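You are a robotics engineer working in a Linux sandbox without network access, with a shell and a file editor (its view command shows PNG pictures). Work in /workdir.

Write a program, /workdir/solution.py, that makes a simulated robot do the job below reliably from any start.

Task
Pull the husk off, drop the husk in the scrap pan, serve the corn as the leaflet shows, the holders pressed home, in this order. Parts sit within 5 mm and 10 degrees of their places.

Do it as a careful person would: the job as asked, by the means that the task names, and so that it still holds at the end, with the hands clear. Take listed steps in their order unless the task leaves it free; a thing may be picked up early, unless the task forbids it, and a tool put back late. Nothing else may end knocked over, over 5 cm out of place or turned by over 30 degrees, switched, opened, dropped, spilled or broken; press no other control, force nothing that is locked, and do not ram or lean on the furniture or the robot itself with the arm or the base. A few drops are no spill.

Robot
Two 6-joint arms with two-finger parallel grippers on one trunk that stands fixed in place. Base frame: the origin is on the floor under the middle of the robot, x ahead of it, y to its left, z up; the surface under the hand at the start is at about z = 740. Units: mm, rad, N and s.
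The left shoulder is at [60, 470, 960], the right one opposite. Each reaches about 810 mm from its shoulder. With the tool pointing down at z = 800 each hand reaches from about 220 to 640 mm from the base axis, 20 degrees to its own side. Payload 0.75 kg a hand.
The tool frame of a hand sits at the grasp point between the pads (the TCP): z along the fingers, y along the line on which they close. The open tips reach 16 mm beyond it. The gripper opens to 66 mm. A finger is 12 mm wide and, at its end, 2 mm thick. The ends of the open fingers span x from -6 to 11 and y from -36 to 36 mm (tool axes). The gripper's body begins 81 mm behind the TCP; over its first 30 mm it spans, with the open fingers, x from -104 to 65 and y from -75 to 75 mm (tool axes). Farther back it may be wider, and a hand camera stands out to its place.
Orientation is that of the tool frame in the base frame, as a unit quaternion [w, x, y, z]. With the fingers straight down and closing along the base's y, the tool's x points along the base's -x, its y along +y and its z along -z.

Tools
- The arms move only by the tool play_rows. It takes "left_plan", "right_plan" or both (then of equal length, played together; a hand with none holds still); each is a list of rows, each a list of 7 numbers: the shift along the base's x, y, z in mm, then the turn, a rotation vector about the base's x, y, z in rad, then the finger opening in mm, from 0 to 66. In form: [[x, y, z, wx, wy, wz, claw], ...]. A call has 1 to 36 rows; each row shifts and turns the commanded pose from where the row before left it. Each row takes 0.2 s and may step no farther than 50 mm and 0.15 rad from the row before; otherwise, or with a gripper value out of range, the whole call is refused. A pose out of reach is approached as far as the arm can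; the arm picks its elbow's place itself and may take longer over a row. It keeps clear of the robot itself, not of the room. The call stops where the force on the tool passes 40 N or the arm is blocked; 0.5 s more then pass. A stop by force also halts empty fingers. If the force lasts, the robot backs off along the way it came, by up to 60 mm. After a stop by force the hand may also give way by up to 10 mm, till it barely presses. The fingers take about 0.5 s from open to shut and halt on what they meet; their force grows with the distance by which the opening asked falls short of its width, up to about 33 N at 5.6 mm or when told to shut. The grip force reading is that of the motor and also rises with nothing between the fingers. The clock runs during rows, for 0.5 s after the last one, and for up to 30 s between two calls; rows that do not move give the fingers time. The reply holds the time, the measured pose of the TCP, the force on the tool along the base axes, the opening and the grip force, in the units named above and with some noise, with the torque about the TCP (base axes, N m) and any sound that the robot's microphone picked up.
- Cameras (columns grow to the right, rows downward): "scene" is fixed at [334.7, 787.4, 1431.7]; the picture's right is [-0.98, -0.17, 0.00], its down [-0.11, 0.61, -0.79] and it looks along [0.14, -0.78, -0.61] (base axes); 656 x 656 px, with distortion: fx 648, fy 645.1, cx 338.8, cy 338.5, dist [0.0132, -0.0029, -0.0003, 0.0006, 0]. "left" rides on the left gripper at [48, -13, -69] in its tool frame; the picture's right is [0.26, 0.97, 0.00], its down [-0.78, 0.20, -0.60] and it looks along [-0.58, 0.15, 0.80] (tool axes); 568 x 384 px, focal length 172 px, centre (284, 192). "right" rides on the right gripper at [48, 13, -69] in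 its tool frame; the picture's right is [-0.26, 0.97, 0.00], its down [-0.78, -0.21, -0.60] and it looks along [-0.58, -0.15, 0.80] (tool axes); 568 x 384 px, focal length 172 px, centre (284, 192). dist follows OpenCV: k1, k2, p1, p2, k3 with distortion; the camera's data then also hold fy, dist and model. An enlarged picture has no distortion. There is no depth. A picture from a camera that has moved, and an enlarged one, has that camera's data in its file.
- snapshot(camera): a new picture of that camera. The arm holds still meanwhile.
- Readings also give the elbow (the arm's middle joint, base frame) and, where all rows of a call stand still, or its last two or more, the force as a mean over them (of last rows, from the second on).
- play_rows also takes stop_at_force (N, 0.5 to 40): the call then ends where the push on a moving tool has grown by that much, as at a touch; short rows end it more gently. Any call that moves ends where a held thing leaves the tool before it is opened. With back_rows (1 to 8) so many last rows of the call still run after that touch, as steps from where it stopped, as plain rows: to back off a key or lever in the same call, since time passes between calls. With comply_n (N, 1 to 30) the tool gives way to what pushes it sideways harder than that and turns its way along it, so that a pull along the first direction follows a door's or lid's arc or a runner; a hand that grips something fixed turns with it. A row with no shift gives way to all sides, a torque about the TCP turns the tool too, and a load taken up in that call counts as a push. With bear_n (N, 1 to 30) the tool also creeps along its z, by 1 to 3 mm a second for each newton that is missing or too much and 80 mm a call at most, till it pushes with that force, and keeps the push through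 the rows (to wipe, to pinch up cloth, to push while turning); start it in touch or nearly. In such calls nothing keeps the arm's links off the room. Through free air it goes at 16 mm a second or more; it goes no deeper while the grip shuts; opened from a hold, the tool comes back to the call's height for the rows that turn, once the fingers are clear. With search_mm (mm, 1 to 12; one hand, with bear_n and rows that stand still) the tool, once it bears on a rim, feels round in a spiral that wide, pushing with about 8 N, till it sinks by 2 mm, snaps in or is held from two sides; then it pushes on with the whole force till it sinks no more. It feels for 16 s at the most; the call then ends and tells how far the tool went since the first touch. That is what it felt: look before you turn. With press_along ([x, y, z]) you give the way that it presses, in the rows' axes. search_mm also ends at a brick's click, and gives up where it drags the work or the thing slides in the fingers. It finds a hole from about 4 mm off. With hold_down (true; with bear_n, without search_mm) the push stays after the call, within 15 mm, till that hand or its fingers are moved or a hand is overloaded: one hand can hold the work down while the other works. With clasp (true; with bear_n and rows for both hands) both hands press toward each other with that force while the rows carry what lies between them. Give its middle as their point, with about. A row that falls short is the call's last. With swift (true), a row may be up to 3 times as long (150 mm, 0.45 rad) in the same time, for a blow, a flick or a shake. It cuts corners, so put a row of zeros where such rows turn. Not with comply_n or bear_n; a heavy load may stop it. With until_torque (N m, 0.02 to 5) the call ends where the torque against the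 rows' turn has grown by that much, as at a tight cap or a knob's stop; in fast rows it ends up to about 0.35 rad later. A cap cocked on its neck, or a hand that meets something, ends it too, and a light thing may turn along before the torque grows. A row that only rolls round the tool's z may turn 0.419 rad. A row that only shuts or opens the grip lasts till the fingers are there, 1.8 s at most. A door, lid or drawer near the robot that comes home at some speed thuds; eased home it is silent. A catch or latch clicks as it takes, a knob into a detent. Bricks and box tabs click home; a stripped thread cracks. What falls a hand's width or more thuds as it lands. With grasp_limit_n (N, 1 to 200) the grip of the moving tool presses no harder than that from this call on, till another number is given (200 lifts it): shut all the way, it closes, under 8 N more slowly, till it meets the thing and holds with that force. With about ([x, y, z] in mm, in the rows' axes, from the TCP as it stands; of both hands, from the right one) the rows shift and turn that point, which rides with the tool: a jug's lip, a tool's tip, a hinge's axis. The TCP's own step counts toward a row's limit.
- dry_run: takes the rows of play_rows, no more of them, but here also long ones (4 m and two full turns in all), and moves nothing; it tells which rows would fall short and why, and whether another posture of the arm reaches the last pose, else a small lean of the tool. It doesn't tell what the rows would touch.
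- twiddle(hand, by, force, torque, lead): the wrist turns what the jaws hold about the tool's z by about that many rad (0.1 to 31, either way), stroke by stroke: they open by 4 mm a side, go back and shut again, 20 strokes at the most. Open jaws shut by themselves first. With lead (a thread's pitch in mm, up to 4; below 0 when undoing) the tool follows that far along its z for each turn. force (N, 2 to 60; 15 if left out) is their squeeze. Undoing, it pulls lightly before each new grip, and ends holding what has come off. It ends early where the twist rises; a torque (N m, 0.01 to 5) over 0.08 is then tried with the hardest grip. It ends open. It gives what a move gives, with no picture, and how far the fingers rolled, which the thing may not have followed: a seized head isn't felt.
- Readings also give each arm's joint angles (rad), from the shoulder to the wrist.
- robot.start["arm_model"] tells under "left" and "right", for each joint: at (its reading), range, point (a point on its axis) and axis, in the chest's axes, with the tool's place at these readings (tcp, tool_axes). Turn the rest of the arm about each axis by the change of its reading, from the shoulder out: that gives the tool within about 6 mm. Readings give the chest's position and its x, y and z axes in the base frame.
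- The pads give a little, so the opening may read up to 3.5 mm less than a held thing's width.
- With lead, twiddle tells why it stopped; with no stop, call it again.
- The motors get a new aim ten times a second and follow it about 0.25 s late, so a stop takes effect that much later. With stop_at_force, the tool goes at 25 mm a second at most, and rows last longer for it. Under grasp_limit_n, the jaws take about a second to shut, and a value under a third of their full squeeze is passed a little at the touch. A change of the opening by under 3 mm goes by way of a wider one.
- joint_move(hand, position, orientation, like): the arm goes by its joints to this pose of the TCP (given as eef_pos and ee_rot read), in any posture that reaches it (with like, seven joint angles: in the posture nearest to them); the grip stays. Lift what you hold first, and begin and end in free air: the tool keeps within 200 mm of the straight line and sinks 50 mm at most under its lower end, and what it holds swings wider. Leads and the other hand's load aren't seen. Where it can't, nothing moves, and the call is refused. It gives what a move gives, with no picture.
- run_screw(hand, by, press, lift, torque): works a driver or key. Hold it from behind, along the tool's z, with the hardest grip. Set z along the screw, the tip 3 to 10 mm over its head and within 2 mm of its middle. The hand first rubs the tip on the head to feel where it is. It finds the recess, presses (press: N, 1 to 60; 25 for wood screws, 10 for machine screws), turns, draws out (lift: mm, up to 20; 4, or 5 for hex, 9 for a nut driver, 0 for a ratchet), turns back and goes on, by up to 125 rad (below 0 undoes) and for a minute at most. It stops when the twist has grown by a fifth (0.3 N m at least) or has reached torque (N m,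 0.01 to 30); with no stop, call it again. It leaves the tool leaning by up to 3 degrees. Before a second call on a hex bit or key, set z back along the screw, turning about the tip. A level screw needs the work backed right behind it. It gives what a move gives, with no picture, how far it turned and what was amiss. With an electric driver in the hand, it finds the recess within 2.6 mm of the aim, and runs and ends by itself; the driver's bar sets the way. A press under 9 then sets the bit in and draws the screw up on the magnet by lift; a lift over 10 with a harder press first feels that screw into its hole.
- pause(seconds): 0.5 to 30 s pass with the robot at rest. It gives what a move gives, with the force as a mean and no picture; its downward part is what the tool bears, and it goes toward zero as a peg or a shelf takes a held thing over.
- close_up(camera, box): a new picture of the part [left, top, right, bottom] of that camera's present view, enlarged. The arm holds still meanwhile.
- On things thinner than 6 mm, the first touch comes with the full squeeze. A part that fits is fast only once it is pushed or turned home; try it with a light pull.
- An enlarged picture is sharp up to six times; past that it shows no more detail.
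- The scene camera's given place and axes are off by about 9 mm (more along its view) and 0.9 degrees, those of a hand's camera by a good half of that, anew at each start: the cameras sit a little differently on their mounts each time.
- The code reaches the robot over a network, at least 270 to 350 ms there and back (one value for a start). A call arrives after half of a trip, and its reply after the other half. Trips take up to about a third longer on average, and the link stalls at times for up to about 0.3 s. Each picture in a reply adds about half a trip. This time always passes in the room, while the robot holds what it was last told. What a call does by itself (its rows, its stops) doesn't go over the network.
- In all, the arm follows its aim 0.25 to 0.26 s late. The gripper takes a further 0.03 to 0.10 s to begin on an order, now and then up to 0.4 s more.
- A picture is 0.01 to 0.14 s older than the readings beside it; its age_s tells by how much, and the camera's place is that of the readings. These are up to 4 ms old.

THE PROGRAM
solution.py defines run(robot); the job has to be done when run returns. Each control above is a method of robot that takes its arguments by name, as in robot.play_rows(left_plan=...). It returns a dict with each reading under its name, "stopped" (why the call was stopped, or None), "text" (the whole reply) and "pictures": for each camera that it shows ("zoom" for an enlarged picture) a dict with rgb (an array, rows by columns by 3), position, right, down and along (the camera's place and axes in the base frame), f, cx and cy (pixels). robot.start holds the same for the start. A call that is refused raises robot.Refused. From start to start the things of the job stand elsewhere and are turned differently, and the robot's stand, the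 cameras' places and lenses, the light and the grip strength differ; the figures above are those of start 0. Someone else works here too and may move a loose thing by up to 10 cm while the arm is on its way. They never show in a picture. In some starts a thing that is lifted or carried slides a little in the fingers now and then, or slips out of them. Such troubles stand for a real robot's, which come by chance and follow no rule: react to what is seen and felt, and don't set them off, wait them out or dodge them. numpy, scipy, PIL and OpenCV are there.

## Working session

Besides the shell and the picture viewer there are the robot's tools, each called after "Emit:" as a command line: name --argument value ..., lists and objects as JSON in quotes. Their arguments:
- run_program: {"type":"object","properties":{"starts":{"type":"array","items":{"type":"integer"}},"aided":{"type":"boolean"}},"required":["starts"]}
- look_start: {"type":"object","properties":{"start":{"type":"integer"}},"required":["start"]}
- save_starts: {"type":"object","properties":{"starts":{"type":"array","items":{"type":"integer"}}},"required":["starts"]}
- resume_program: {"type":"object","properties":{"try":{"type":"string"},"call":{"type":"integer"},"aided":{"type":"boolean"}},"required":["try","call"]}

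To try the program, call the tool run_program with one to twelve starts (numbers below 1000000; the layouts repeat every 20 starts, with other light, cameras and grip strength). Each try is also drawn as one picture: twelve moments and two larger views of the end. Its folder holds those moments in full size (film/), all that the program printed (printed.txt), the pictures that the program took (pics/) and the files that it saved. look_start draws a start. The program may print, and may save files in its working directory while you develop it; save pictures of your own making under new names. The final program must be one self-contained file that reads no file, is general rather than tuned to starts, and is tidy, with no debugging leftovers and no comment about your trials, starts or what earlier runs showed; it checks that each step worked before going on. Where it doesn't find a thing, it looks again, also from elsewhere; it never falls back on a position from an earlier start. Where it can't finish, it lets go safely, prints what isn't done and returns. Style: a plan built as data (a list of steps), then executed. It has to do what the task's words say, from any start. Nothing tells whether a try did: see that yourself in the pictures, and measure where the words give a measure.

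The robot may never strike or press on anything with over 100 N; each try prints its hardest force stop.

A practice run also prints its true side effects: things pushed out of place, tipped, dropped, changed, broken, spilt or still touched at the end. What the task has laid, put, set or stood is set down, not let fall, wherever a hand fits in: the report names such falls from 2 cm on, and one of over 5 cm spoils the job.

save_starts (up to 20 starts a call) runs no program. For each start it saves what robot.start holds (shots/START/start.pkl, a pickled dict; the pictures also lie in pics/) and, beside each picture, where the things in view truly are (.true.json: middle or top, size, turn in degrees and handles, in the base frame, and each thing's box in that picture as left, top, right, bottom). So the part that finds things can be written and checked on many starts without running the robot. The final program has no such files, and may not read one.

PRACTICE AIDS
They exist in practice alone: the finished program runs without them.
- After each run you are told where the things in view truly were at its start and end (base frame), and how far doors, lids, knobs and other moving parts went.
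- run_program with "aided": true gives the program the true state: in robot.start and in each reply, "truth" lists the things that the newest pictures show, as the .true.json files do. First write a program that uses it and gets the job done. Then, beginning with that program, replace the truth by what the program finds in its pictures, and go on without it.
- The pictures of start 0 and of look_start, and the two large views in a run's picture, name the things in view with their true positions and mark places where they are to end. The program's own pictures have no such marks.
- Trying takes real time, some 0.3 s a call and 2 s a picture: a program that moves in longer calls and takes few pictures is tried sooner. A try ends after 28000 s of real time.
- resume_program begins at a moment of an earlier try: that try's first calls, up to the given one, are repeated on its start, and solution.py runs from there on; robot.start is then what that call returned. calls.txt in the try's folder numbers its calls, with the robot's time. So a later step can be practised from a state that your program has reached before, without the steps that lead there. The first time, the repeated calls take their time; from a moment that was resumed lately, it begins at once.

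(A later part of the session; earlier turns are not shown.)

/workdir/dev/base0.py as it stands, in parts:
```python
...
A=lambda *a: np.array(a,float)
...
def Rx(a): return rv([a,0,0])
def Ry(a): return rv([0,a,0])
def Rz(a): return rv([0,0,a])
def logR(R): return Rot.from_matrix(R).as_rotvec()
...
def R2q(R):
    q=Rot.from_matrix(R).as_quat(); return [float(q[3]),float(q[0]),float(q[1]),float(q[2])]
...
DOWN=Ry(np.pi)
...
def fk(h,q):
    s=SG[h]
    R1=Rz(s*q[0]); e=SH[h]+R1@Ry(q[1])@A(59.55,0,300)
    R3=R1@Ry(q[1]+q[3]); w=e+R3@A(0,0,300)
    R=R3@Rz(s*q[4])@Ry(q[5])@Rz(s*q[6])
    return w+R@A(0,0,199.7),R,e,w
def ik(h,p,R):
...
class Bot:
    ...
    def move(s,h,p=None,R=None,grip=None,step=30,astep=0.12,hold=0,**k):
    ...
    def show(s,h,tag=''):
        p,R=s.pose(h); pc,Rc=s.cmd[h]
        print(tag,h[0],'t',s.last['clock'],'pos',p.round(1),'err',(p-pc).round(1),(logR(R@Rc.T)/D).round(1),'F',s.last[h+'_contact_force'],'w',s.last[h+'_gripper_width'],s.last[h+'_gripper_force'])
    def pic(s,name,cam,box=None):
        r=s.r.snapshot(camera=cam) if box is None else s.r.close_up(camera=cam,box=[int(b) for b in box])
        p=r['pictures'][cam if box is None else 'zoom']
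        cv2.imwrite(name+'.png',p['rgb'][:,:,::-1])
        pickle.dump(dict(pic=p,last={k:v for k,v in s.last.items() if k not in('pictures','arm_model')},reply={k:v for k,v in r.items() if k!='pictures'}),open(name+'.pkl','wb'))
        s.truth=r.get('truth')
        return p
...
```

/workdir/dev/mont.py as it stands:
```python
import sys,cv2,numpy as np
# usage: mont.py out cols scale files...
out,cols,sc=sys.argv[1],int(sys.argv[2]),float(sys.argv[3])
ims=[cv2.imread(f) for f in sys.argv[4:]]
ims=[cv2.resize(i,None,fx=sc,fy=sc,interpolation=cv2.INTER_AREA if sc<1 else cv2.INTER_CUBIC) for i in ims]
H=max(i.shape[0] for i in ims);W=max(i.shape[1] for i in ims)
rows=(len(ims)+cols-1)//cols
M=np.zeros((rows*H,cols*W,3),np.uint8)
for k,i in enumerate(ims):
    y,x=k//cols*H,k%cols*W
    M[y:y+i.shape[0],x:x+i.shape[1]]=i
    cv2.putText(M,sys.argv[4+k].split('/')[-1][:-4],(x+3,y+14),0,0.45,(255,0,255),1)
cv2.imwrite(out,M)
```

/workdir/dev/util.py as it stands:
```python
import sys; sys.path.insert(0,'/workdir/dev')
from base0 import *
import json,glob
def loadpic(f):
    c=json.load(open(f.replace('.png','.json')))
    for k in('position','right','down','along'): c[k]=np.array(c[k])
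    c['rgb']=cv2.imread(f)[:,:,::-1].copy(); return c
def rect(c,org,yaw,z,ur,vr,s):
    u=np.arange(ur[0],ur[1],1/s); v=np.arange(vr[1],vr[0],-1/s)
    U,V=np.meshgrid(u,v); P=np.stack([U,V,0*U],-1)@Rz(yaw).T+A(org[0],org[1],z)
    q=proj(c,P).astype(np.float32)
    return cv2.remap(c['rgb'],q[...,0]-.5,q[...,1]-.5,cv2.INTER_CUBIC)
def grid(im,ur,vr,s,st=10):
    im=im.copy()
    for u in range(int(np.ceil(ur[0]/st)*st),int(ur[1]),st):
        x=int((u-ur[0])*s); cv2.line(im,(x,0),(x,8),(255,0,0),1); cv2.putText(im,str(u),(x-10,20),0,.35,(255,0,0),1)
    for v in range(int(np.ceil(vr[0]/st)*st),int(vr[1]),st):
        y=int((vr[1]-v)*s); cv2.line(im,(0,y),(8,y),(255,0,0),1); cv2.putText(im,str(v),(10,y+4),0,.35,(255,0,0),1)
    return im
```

View /workdir/dev/m1.png

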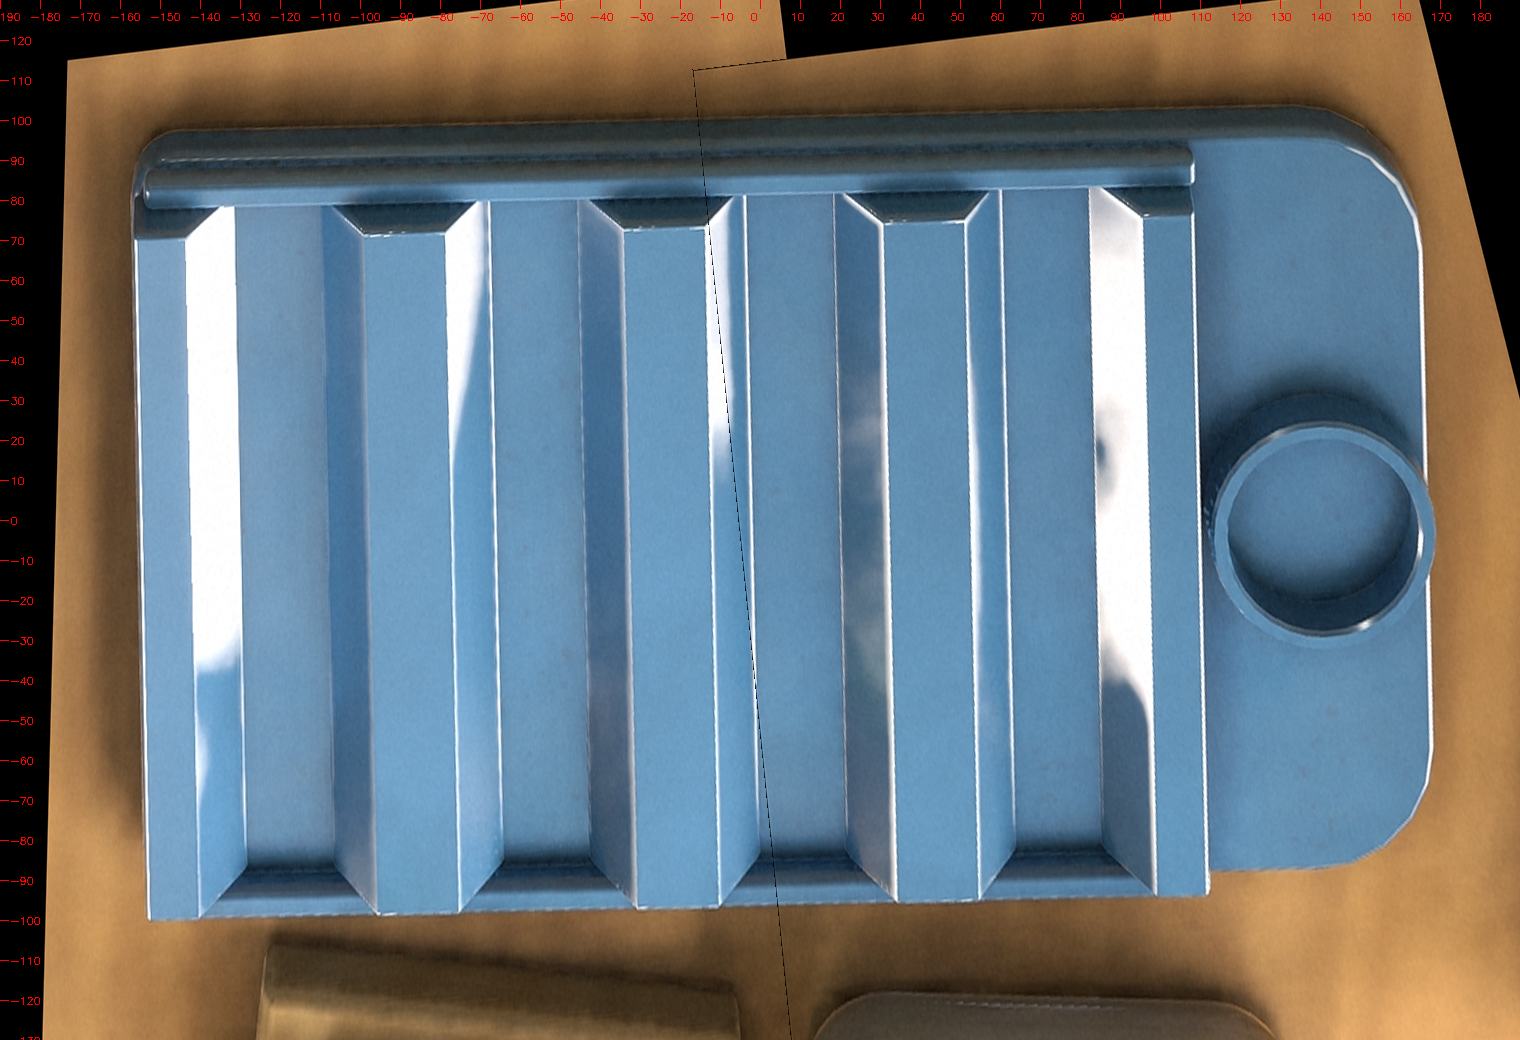

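```bash
cd /workdir; cat >> dev/base0.py <<'E'
def tool(heading,tilt,roll=0):
    """fingers lean toward heading by tilt; camera on the upper side (roll 0)"""
    return Rz(heading)@Ry(-tilt)@Rx(np.pi)@Rz(roll)
def jmove(b,h,p,R):
    qs=ik(h,p,R); q0=A(*b.last[h+'_joint angles'])
    q=min(qs,key=lambda q:abs(q[4])+.3*abs(q[6]))
    b.last=b.r.joint_move(hand=h,position=[float(x) for x in p],orientation=R2q(R),like=[float(x) for x in q]); b.cmd[h]=(p,R)
    return b.last
E
cd dev; python3 -c "
from util import *
np.set_printoptions(precision=2,suppress=True)
print(tool(0,0)); print(tool(90*D,20*D))
for h,p,R in [('right',A(330,-140,776),tool(90*D,20*D)),('right',A(530,-110,776),tool(90*D,20*D)),('right',A(548,-81,776),tool(105*D,20*D)),('left',A(330,100,776),tool(-90*D,20*D)),('left',A(539,80,776),tool(-94*D,20*D)),('left',A(531,-35,776),tool(-94*D,45*D)),('left',A(330,-35,776),tool(-94*D,45*D)),('left',A(561,257,776),tool(-94*D,45*D)),('left',A(407,257,776),tool(-94*D,45*D)),('right',A(355,-185,804),tool(0,70*D,np.pi)),('right',A(350,-325,804),tool(0,70*D,np.pi)),('right',A(405,-185,804),tool(-20*D,70*D,np.pi)),('right',A(400,-325,804),tool(0,70*D,np.pi)),('right',A(400,0,900),tool(90*D,70*D,np.pi)),('left',A(400,0,900),tool(-90*D,70*D,np.pi))]:
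    print(h,p,[q/D for q in ik(h,p,R)],p-R[:,2]*200)
c=pickle.load(open('../shots/0/start.pkl','rb'))['pictures']['scene']
def bp(u,v,z):
    d=c['along']+c['right']*(u-c['cx'])/c['f']+c['down']*(v-c['cy'])/c['fy']; return c['position']+d*(z-c['position'][2])/d[2]
print('plate',bp(510,175,833),bp(567,656,833),'table',bp(478,205,740),bp(480,650,740),'leaflet',bp(130,468,740),bp(249,298,740),'board',bp(167,600,752),bp(436,636,752),bp(443,448,752))
"
```

```text
[[ 1.  0.  0.]
 [ 0. -1. -0.]
 [ 0.  0. -1.]]
[[ 0.    1.    0.  ]
 [ 0.94 -0.    0.34]
 [ 0.34  0.   -0.94]]
right [ 330. -140.  776.] [array([ 44.11,  27.28,   0.  , 114.5 ,  31.91,  27.68, 107.01]), array([  44.11,   27.28,    0.  ,  114.5 , -148.09,  -27.68,  -72.99])] [ 330.   -208.4   963.94]
right [ 530. -110.  776.] [array([ 31.83,  54.57,   0.  ,  59.37,  20.3 ,  56.9 , 112.02]), array([  31.83,   54.57,    0.  ,   59.37, -159.7 ,  -56.9 ,  -67.98])] [ 530.   -178.4   963.94]
right [548. -81. 776.] [] [ 565.7  -147.07  963.94]
left [330. 100. 776.] [array([ 48.17,  30.8 ,   0.  , 107.36,  27.57,  29.53, 115.51]), array([  48.17,   30.8 ,    0.  ,  107.36, -152.43,  -29.53,  -64.49])] [330.   168.4  963.94]
left [539.  80. 776.] [array([ 33.64,  62.13,   0.  ,  44.12,  19.18,  64.83, 112.78]), array([  33.64,   62.13,    0.  ,   44.12, -160.82,  -64.83,  -67.22])] [543.77 148.24 963.94]
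left [531. -35. 776.] [] [540.87 106.08 917.42]
left [330. -35. 776.] [array([52.46, 44.14,  0.  , 92.07, 77.13, 28.75, 72.54]), array([  52.46,   44.14,    0.  ,   92.07, -102.87,  -28.75, -107.46])] [339.87 106.08 917.42]
left [561. 257. 776.] [array([ 8.04, 52.55,  0.  , 73.83, 52.57, 62.65, 64.72]), array([   8.04,   52.55,    0.  ,   73.83, -127.43,  -62.65, -115.28])] [570.87 398.08 917.42]
left [407. 257. 776.] [array([ 11.43,  33.43,   0.  , 116.77,  68.79,  48.77,  40.93]), array([  11.43,   33.43,    0.  ,  116.77, -111.21,  -48.77, -139.07])] [416.87 398.08 917.42]
right [ 355. -185.  804.] [array([  69.36,   37.28,    0.  ,  128.16, -104.93,   65.52,  165.01]), array([ 69.36,  37.28,   0.  , 128.16,  75.07, -65.52, -14.99])] [ 167.06 -185.    872.4 ]
right [ 350. -325.  804.] [array([  54.78,   35.73,    0.  ,  153.1 , -127.45,   75.24, -172.55]), array([ 54.78,  35.73,   0.  , 153.1 ,  52.55, -75.24,   7.45])] [ 162.06 -325.    872.4 ]
right [ 405. -185.  804.] [array([ 64.22,  43.16,   0.  , 109.21, -85.43,  69.7 , 150.53]), array([ 64.22,  43.16,   0.  , 109.21,  94.57, -69.7 , -29.47])] [ 228.4  -120.72  872.4 ]
right [ 400. -325.  804.] [array([ 43.59,  34.86,   0.  , 147.05,  43.13, -71.39,   1.39])] [ 212.06 -325.    872.4 ]
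right [400.   0. 900.] [array([  39.71,   35.07,    0.  ,   97.53,  102.06,   47.67, -129.99]), array([ 39.71,  35.07,   0.  ,  97.53, -77.94, -47.67,  50.01])] [ 400.   -187.94  968.4 ]
left [400.   0. 900.] [array([  39.71,   35.07,    0.  ,   97.53,  102.06,   47.67, -129.99]), array([ 39.71,  35.07,   0.  ,  97.53, -77.94, -47.67,  50.01])] [400.   187.94 968.4 ]
plate [ 194.33 -622.84  833.  ] [177.76 464.91 833.  ] table [ 252.74 -653.16  740.  ] [244.63 424.26 740.  ] leaflet [721.65 250.27 740.  ] [ 676.78 -181.55  740.  ] board [592.53 433.73 752.  ] [292.71 423.33 752.  ] [298.2  149.57 752.  ]
```

```bash
cd /workdir; cat > dev/e2.py <<'E'
def run(robot):
    b=Bot(robot); t0=time.time(); log=[]
    def rec(h,tag): log.append((h,tag,b.cmd[h],{k:v for k,v in b.last.items() if k.startswith(h) or k=='clock'}))
    def dry(h,p,R):
        p0,R0=b.cmd[h]
        r=robot.dry_run(**{h+'_plan':[[*map(float,p-p0),*map(float,logR(R@R0.T)),30]]}); return r['text'][:260].replace('\n',' | ')
    b.move('left',[330,330,1000],DOWN)
    n=0
    for h,s in(('right',1),('left',-1)):
        P=[(A(330,-s*60,900),DOWN),(A(440,-s*60,900),DOWN),(A(330,-s*130,880),tool(s*90*D,20*D)),(A(400,-s*100,850),tool(s*90*D,20*D)),(A(500,-s*100,850),tool(s*90*D,20*D)),(A(400,-s*100,850),tool(s*90*D,20*D)),(A(330,-s*100,850),tool(s*90*D,20*D)),(A(400,-s*20,880),tool(s*90*D,45*D))]
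        for k,(p,R) in enumerate(P):
            b.move(h,p,R,hold=1); rec(h,'pose'); b.pic(f'{h}{k}',h)
        b.move(h,A(400,-s*100,850),tool(s*90*D,20*D)); rec(h,'id')
        q0=ik(h,*b.cmd[h])[0]; rng=np.random.default_rng(int(robot.start['left_eef_pos'][0]))
        for i in range(12):
            q=q0+rng.uniform(-1,1,7)*A(.025,.025,0,.025,.07,.05,.07)
            b.move(h,*fk(h,q)[:2]); rec(h,'id')
        b.move(h,A(330,-s*330,1000),tool(s*90*D,20*D))
    pickle.dump(log,open('log.pkl','wb'))
    if abs(robot.start['left_eef_pos'][0]-285.8)<.5:
        h='right'
        p,R=A(355,-185,900),tool(0,70*D,np.pi)
        q=ik(h,p,R)[-1]
        b.last=robot.joint_move(hand=h,position=list(p),orientation=R2q(R),like=list(q)); b.cmd[h]=(p,R); print(b.last['text'][:900]); b.show(h)
        b.move(h); b.show(h)
        for x,y,hd,t in[(355,-185,0,70),(335,-185,0,70),(335,-185,-20,70),(335,-185,0,65),(335,-185,-35,70),(335,-325,0,70),(335,-325,30,70),(335,-185,0,80)]:
            print(x,y,hd,t,dry(h,A(x,y,804),tool(hd*D,t*D,np.pi)))
        b.pic('side',h); b.pic('sides','scene')
    print(time.time()-t0)
E
cat dev/base0.py dev/e2.py > solution.py
```

```text
(no output)
```

Emit:
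run_program --starts '[0,1,2]'

```text
start 0: the program ran to its end; ended at 89 s after 73 calls; force stops 0; side effects: none; picture: runs/005_start0/film.png
truly, at the start (base frame, mm): husk middle [330.0, 315.0, 778.0], turned -91.0 degrees; scrap pan inside top [529.0, -292.0, 744.0], turned 90.0 degrees; corn server middle [456.0, -31.0, 749.0], turned -87.0 degrees; trimmed cob middle [330.0, 248.0, 778.0], turned 91.0 degrees; trimmed cob middle [407.0, 257.0, 774.0], turned -95.0 degrees; trimmed cob middle [484.0, 257.0, 774.0], turned -95.0 degrees; trimmed cob middle [561.0, 257.0, 774.0], turned -96.0 degrees; butter crock middle [373.0, -386.0, 770.0], turned -94.0 degrees; corn holder middle [364.0, -182.0, 786.0], turned -94.0 degrees; corn holder middle [360.0, -228.0, 786.0], turned -94.0 degrees; corn holder middle [357.0, -274.0, 786.0], turned -94.0 degrees; corn holder middle [354.0, -319.0, 786.0], turned -94.0 degrees; corn holder middle [412.0, -185.0, 786.0], turned -94.0 degrees; corn holder middle [408.0, -231.0, 786.0], turned -94.0 degrees; corn holder middle [405.0, -277.0, 786.0], turned -94.0 degrees; corn holder middle [402.0, -323.0, 786.0], turned -94.0 degrees
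truly, at the end (base frame, mm): husk middle [330.0, 315.0, 778.0], turned -91.0 degrees; scrap pan inside top [529.0, -292.0, 744.0], turned 90.0 degrees; corn server middle [456.0, -31.0, 749.0], turned -87.0 degrees; trimmed cob middle [330.0, 248.0, 778.0], turned 91.0 degrees; trimmed cob middle [407.0, 257.0, 774.0], turned -95.0 degrees; trimmed cob middle [484.0, 257.0, 774.0], turned -95.0 degrees; trimmed cob middle [561.0, 257.0, 774.0], turned -96.0 degrees; butter crock middle [373.0, -386.0, 770.0], turned -94.0 degrees; corn holder middle [364.0, -182.0, 786.0], turned -94.0 degrees; corn holder middle [360.0, -228.0, 786.0], turned -94.0 degrees; corn holder middle [357.0, -274.0, 786.0], turned -94.0 degrees; corn holder middle [354.0, -319.0, 786.0], turned -94.0 degrees; corn holder middle [412.0, -185.0, 786.0], turned -94.0 degrees; corn holder middle [408.0, -231.0, 786.0], turned -94.0 degrees; corn holder middle [405.0, -277.0, 786.0], turned -94.0 degrees; corn holder middle [402.0, -323.0, 786.0], turned -94.0 degrees
clock: 84.0
left_eef_pos: [329.2, 329.3, 1004.9]
left_ee_rot: [0.118, 0.7, -0.694, 0.117]
left_contact_force: [4.1, -1.5, 0.5]
left_wrist_torque: [-0.05, -0.05, 0.08]
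left_gripper_width: 66.0
left_gripper_force: 0.1
left_joint angles: [0.272, -0.234, 0.0, 2.047, 0.339, 1.253, 1.756]
left_elbow: [48.9, 473.1, 1265.9]
right_eef_pos: [356.3, -185.7, 897.1]
right_ee_rot: [0.57, 0.003, 0.822, 0.002]
right_contact_force: [0.8, 0.8, 1.1]
right_wrist_torque: [0.02, 0.03, 0.06]
right_gripper_width: 66.0
right_gripper_force: 0.0
right_joint angles: [1.204, 0.325, 0.0, 2.283, 1.445, -1.079, -0.564]
right_elbow: [115.0, -328.1, 1225.0]
chest position: [0.0, 0.1, 960.2]
chest axes: [[1.0, 0.0, 0.0], [0.0, 1.0, 0.0], [0.0, 0.0, 1.0]]
 r t 84.0 pos [ 356.3 -185.7  897.1] err [ 1.3 -0.7 -2.9] [ 0.4  0.5 -0.2] F [0.8, 0.8, 1.1] w 66.0 0.0
 r t 85.0 pos [ 356.  -186.8  896.7] err [ 1.  -1.8 -3.3] [ 0.   0.4 -0.4] F [0.6, 0.2, 1.7] w 66.0 0.0
355 -185 0 70 every row is in reach
335 -185 0 70 every row is in reach
335 -185 -20 70 every row is in reach
335 -185 0 65 every row is in reach
335 -185 -35 70 every row is in reach
335 -325 0 70 every row is in reach
335 -325 30 70 right hand would fall short: row 1 (row 1: the arm would meet the robot's body; short by 22.0 mm and 0.07 rad; no clear posture reaches the last pose from here; it does with the tool turned by [-0.14, 0.122, -0.175] rad about the base axes)
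335 -185 0 80 right hand would fall short: row 1 (row 1: the arm would meet the robot's body; short by 15.0 mm and 0.035 rad; no clear posture reaches the last pose from here; it does with the tool turned by [-0.035, 0.192, -0.175] rad about the base axes)
100.1047625541687

start 1: the program ran to its end; ended at 84 s after 61 calls; force stops 0; side effects: none; picture: runs/005_start1/film.png
truly, at the start (base frame, mm): husk middle [336.0, 329.0, 778.0], turned -96.0 degrees; scrap pan inside top [527.0, -286.0, 744.0], turned 80.0 degrees; corn server middle [455.0, 10.0, 749.0], turned -94.0 degrees; trimmed cob middle [330.0, 262.0, 778.0], turned 86.0 degrees; trimmed cob middle [408.0, 265.0, 774.0], turned -100.0 degrees; trimmed cob middle [484.0, 258.0, 774.0], turned -100.0 degrees; trimmed cob middle [561.0, 252.0, 774.0], turned -100.0 degrees; butter crock middle [354.0, -389.0, 770.0], turned -93.0 degrees; corn holder middle [341.0, -185.0, 786.0], turned -93.0 degrees; corn holder middle [339.0, -231.0, 786.0], turned -93.0 degrees; corn holder middle [336.0, -277.0, 786.0], turned -93.0 degrees; corn holder middle [334.0, -323.0, 786.0], turned -93.0 degrees; corn holder middle [389.0, -187.0, 786.0], turned -93.0 degrees; corn holder middle [387.0, -233.0, 786.0], turned -93.0 degrees; corn holder middle [384.0, -279.0, 786.0], turned -93.0 degrees; corn holder middle [382.0, -325.0, 786.0], turned -93.0 degrees
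truly, at the end (base frame, mm): husk middle [336.0, 329.0, 778.0], turned -96.0 degrees; scrap pan inside top [527.0, -286.0, 744.0], turned 80.0 degrees; corn server middle [455.0, 10.0, 749.0], turned -94.0 degrees; trimmed cob middle [330.0, 262.0, 778.0], turned 86.0 degrees; trimmed cob middle [408.0, 265.0, 774.0], turned -100.0 degrees; trimmed cob middle [484.0, 258.0, 774.0], turned -100.0 degrees; trimmed cob middle [561.0, 252.0, 774.0], turned -100.0 degrees; butter crock middle [354.0, -389.0, 770.0], turned -93.0 degrees; corn holder middle [341.0, -185.0, 786.0], turned -93.0 degrees; corn holder middle [339.0, -231.0, 786.0], turned -93.0 degrees; corn holder middle [336.0, -277.0, 786.0], turned -93.0 degrees; corn holder middle [334.0, -323.0, 786.0], turned -93.0 degrees; corn holder middle [389.0, -187.0, 786.0], turned -93.0 degrees; corn holder middle [387.0, -233.0, 786.0], turned -93.0 degrees; corn holder middle [384.0, -279.0, 786.0], turned -93.0 degrees; corn holder middle [382.0, -325.0, 786.0], turned -93.0 degrees
88.65018391609192

start 2: the program ran to its end; ended at 86 s after 61 calls; force stops 0; side effects: none; picture: runs/005_start2/film.png
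truly, at the start (base frame, mm): husk middle [330.0, 315.0, 778.0], turned -91.0 degrees; scrap pan inside top [524.0, -285.0, 744.0], turned 92.0 degrees; corn server middle [433.0, 5.0, 749.0], turned -88.0 degrees; trimmed cob middle [330.0, 248.0, 778.0], turned 91.0 degrees; trimmed cob middle [407.0, 257.0, 774.0], turned -95.0 degrees; trimmed cob middle [484.0, 257.0, 774.0], turned -95.0 degrees; trimmed cob middle [561.0, 257.0, 774.0], turned -96.0 degrees; butter crock middle [368.0, -376.0, 770.0], turned -89.0 degrees; corn holder middle [340.0, -173.0, 786.0], turned -89.0 degrees; corn holder middle [341.0, -219.0, 786.0], turned -89.0 degrees; corn holder middle [341.0, -265.0, 786.0], turned -89.0 degrees; corn holder middle [342.0, -311.0, 786.0], turned -89.0 degrees; corn holder middle [388.0, -172.0, 786.0], turned -89.0 degrees; corn holder middle [389.0, -218.0, 786.0], turned -89.0 degrees; corn holder middle [389.0, -264.0, 786.0], turned -89.0 degrees; corn holder middle [390.0, -310.0, 786.0], turned -89.0 degrees
truly, at the end (base frame, mm): husk middle [330.0, 315.0, 778.0], turned -91.0 degrees; scrap pan inside top [524.0, -285.0, 744.0], turned 92.0 degrees; corn server middle [433.0, 5.0, 749.0], turned -88.0 degrees; trimmed cob middle [330.0, 248.0, 778.0], turned 91.0 degrees; trimmed cob middle [407.0, 257.0, 774.0], turned -95.0 degrees; trimmed cob middle [484.0, 257.0, 774.0], turned -95.0 degrees; trimmed cob middle [561.0, 257.0, 774.0], turned -96.0 degrees; butter crock middle [368.0, -376.0, 770.0], turned -89.0 degrees; corn holder middle [340.0, -173.0, 786.0], turned -89.0 degrees; corn holder middle [341.0, -219.0, 786.0], turned -89.0 degrees; corn holder middle [341.0, -265.0, 786.0], turned -89.0 degrees; corn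 holder middle [342.0, -311.0, 786.0], turned -89.0 degrees; corn holder middle [388.0, -172.0, 786.0], turned -89.0 degrees; corn holder middle [389.0, -218.0, 786.0], turned -89.0 degrees; corn holder middle [389.0, -264.0, 786.0], turned -89.0 degrees; corn holder middle [390.0, -310.0, 786.0], turned -89.0 degrees
92.98721933364868
```

```bash
cd /workdir; ls runs; tail -n 3 runs/005*/printed.txt | cut -c1-200; tail -n 1 runs/005*/calls.txt
```

```text
002_start3
003_start0
003_start3
004_start0
005_start0
005_start1
005_start2
==> runs/005_start0/printed.txt <==
335 -325 30 70 right hand would fall short: row 1 (row 1: the arm would meet the robot's body; short by 22.0 mm and 0.07 rad; no clear posture reaches the last pose from here; it does with the tool tu
335 -185 0 80 right hand would fall short: row 1 (row 1: the arm would meet the robot's body; short by 15.0 mm and 0.035 rad; no clear posture reaches the last pose from here; it does with the tool tu
100.1047625541687

==> runs/005_start1/printed.txt <==
88.65018391609192

==> runs/005_start2/printed.txt <==
92.98721933364868
==> runs/005_start0/calls.txt <==
73 88.5 s snapshot

==> runs/005_start1/calls.txt <==
61 83.3 s play_rows

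==> runs/005_start2/calls.txt <==
61 86.0 s play_rows
```

```bash
cd /workdir/dev; cat > id1.py <<'E'
from util import *
np.set_printoptions(precision=0,suppress=True,linewidth=200)
J=[0,1,3,4,5,6]
def jac(h,q):
    p,R,_,_=fk(h,q); M=[]
    for j in J:
        d=q.copy(); d[j]+=1e-5; p2,R2,_,_=fk(h,d); M.append(np.r_[(p2-p)/1e-5/1000,logR(R2@R.T)/1e-5])
    return np.array(M).T
X=[];Y=[]
for st in (0,1,2):
    log=pickle.load(open(f'../runs/005_start{st}/log.pkl','rb')); prev=None
    for h,tag,cmd,r in log:
        q=A(*r[h+'_joint angles']); qc=min(ik(h,*cmd),key=lambda a:np.abs(a-q).sum())
        tau=jac(h,q).T@np.r_[r[h+'_contact_force'],r[h+'_wrist_torque']]
        X.append((qc-q)[J]);Y.append(tau)
        if prev is not None and st==0: print(h[0],tag,'dq',((q-prev)[J]*1e3),'cmd-q',((qc-q)[J]*1e3),'tau',tau*100)
        prev=q
X=np.array(X);Y=np.array(Y)
np.set_printoptions(precision=3)
for j in range(6): print(j,np.polyfit(X[:,j],Y[:,j],1),np.corrcoef(X[:,j],Y[:,j])[0,1],np.percentile(X[:,j]*1e3,[5,25,50,75,95]))
E
python3 id1.py
```

```text
r pose dq [-162.  281. -500.    2.  217. -159.] cmd-q [ -1.  14. -36.   3.  14.  -8.] tau [-28. 120. 237.  -8. 176.   4.]
r pose dq [ -30. -536. 1035.  321. -704. 1330.] cmd-q [ -5. -11.  10.  40. -21. -35.] tau [ -45.   21. -132.  -13.  -86.   -9.]
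r pose dq [ -54.  230. -275.    5.   51.  -44.] cmd-q [-14.   9. -13.  34. -10. -38.] tau [ 17.  29. 179. -10. 102.   6.]
r pose dq [-131.  255. -458.  -16.  234.  -59.] cmd-q [ -8.   7. -18.  23.  -7. -23.] tau [ -9.  42. 180. -19. 127.   7.]
r pose dq [ 122. -227.  440.   16. -229.   52.] cmd-q [ -5. -19.   5.  34. -15. -31.] tau [-17.  44. -93.   1. -71.  -4.]
r pose dq [ 115. -138.  229.   -2. -120.   91.] cmd-q [ -5. -16.  10.  43. -20. -43.] tau [ -26.   39. -124.    6.  -82.   -0.]
r pose dq [ -94.  150. -220.  623.  -55. -541.] cmd-q [-15.  11. -15.  58.   9. -67.] tau [ 70. -29. 118. -16.  76.   2.]
r id dq [ -14.  -15.   -2. -616.  170.  450.] cmd-q [-12. -16.  -2.  29. -10. -31.] tau [ -3.  63. -64.   7. -68.   0.]
r id dq [-22.  -7. -21. -31.  49. -21.] cmd-q [-13. -22.  -3.  35. -18. -45.] tau [  9. 107.  67.   1.   6.   5.]
r id dq [ 31.  -2.  12.  31. -70.  75.] cmd-q [ -7.  -3.  10.  43. -21. -35.] tau [ 14. -34. -94.   4. -48.  -8.]
r id dq [-10.   0.  -5.  12.  17. -75.] cmd-q [-13.  -3.  -7.  38. -11. -45.] tau [23. 30. 96. -2. 53.  4.]
r id dq [-18.  -5.  23. -45.  33.  18.] cmd-q [-12. -21.   8.  30.  -7. -30.] tau [  15.   46. -122.   17.  -96.   -4.]
r id dq [ 23.  -2.   0.  -4. -26. -44.] cmd-q [ -7. -22.   4.  42. -23. -49.] tau [  6.  97.  -5.  -2. -31.   1.]
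r id dq [-2. -2.  0. 70. -1. 35.] cmd-q [-15. -15.   5.  45. -15. -38.] tau [  8.  14. -55.  -2. -43.  -7.]
r id dq [ 10.  11. -23.  -7. -41.   3.] cmd-q [ -7.   4.  -3.  47. -19. -49.] tau [ 23.  47. 172. -12.  94.   2.]
r id dq [-27.  -9.  21. -57.  46.  -1.] cmd-q [-12. -23.  12.  32. -12. -38.] tau [ -23.   12. -142.   11. -102.    1.]
r id dq [  0.  -2. -14.  17. -12.  42.] cmd-q [-12.  -1.  -9.  37. -16. -29.] tau [  8.  54. 127. -23.  69. -10.]
r id dq [ -6.  16.  25.  -5.   1. -79.] cmd-q [-15.   7.   4.  35.  -8. -43.] tau [ 21. -86. -95.  23. -34.   4.]
r id dq [  4. -11.  -7.  33. -40.   0.] cmd-q [ -4. -18. -11.  43. -12. -37.] tau [  2. 122.  94. -22.  25.  -8.]
r id dq [ 10.  18. -21.  23.   7.  63.] cmd-q [ -3.   4.  -6.  41. -15. -37.] tau [-14.  66. 198. -38. 100.  -8.]
l pose dq [  253.   -14.  -236.  -362.   475. -1145.] cmd-q [  4.  20. -29.  -3.   4.   7.] tau [ 24.  67. 179.  10. 106.  -5.]
l pose dq [-162.  283. -497.    0.  216. -155.] cmd-q [  1.  21. -42.  -3.  13.  -3.] tau [-50. 140. 261. -20. 190.   3.]
l pose dq [ -28. -540. 1029.  311. -703. 1342.] cmd-q [ -5.  -0.  10.  44. -23. -42.] tau [ -13.  -35. -186.    5.  -98.   -9.]
l pose dq [ -52.  229. -268.    7.   52.  -44.] cmd-q [-16.  21. -20.  36. -13. -45.] tau [ 35.  65. 211.  -9. 117.   4.]
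l pose dq [-131.  255. -451.  -21.  224.  -61.] cmd-q [-10.  19. -32.  30.  -0. -28.] tau [ 52.  32. 174.  -1. 133.   2.]
l pose dq [ 122. -232.  437.   11. -225.   56.] cmd-q [ -7.  -2.  -6.  46. -12. -40.] tau [ -65.   -2. -173.  -11. -116.  -10.]
l pose dq [ 117. -135.  221.    0. -117.   96.] cmd-q [ -9.  -2.   7.  53. -20. -57.] tau [-42.  61. -93.  -2. -72.   0.]
l pose dq [-100.  149. -211.  635.  -62. -557.] cmd-q [-13.  26. -27.  56.  16. -65.] tau [ 17. -45.  97. -19.  62.  -1.]
l id dq [  -8.  -13.   -2. -628.  180.  466.] cmd-q [-16.  -3. -14.  39. -13. -45.] tau [ 48. 124.  74.  -1.  11.  -9.]
l id dq [-26. -12. -15. -20.  35. -40.] cmd-q [-13.  -4. -21.  34.  -7. -40.] tau [-14. 113.  78.  -5.  13.   5.]
l id dq [ 34.   0.   5.  21. -64.  89.] cmd-q [-10.  13.  -1.  52. -16. -44.] tau [-34. -25. -64. -18. -38.  -9.]
l id dq [-12.   0.  -5.  16.  22. -79.] cmd-q [-14.  13. -18.  43. -11. -50.] tau [ 30.  33. 154. -12.  89.  -2.]
l id dq [-15.  -3.  15. -45.  42.  18.] cmd-q [-16.  -7.   5.  35. -16. -35.] tau [ -17.   14. -147.    7. -103.   -4.]
l id dq [ 24.  -7.   7.  -2. -43. -46.] cmd-q [-12.  -3.  -6.  45. -15. -52.] tau [ -29.   34. -118.    7.  -88.    8.]
l id dq [-2. -2.  2. 68.  0. 32.] cmd-q [-20.   4.  -7.  50.  -8. -38.] tau [  1.  -2. -60.  -4. -41.  -7.]
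l id dq [  4.  12. -16.   4. -41.   2.] cmd-q [ -6.  22. -22.  41. -12. -48.] tau [ 21.  -1. 151.  -8. 100.   1.]
l id dq [-25.  -5.   9. -60.  53.   0.] cmd-q [-13.  -9.   5.  29. -12. -38.] tau [ -77.   24. -158.    3. -118.    7.]
l id dq [  0.  -4. -12.   2. -14.  54.] cmd-q [-13.  15. -18.  49. -14. -41.] tau [ 32.  67. 194. -19. 111.  -6.]
l id dq [ -8.  18.  23.   5.   3. -89.] cmd-q [-14.  21.  -3.  37.  -8. -45.] tau [ -20. -111. -108.   12.  -40.    4.]
l id dq [  7. -11.  -6.  26. -38.   8.] cmd-q [ -6.  -4. -19.  52. -14. -47.] tau [-61. 141.  84. -40.   6. -11.]
l id dq [ 10.  14. -15.  21.   0.  60.] cmd-q [ -5.  22. -20.  52. -10. -44.] tau [ 12.  13. 142. -24.  84. -11.]
0 [-20.242  -0.214] -0.32200261357159987 [-16.644 -13.308  -9.423  -5.272   1.355]
1 [-14.35    0.367] -0.32816915932725127 [-18.52  -13.251  -0.731  11.022  21.319]
2 [-70.005  -0.152] -0.7791398592630696 [-29.365 -15.307  -3.774   4.913  15.546]
3 [-1.54   0.014] -0.1963264036167925 [ 0.5   33.912 40.724 47.302 57.485]
4 [42.202  0.599] 0.5677360872301479 [-28.079 -20.321 -13.404  -7.606  10.836]
5 [-0.302 -0.022] -0.08572196219241802 [-63.085 -48.426 -41.242 -35.186  -2.645]
```

```bash
cd /workdir; python3 dev/mont.py dev/m1.png 3 1 runs/005_start1/right[2347].png runs/005_start1/left[03].png runs/005_start2/right3.png runs/005_start2/left3.png runs/005_start0/side.png
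```

```text
(no output)
```

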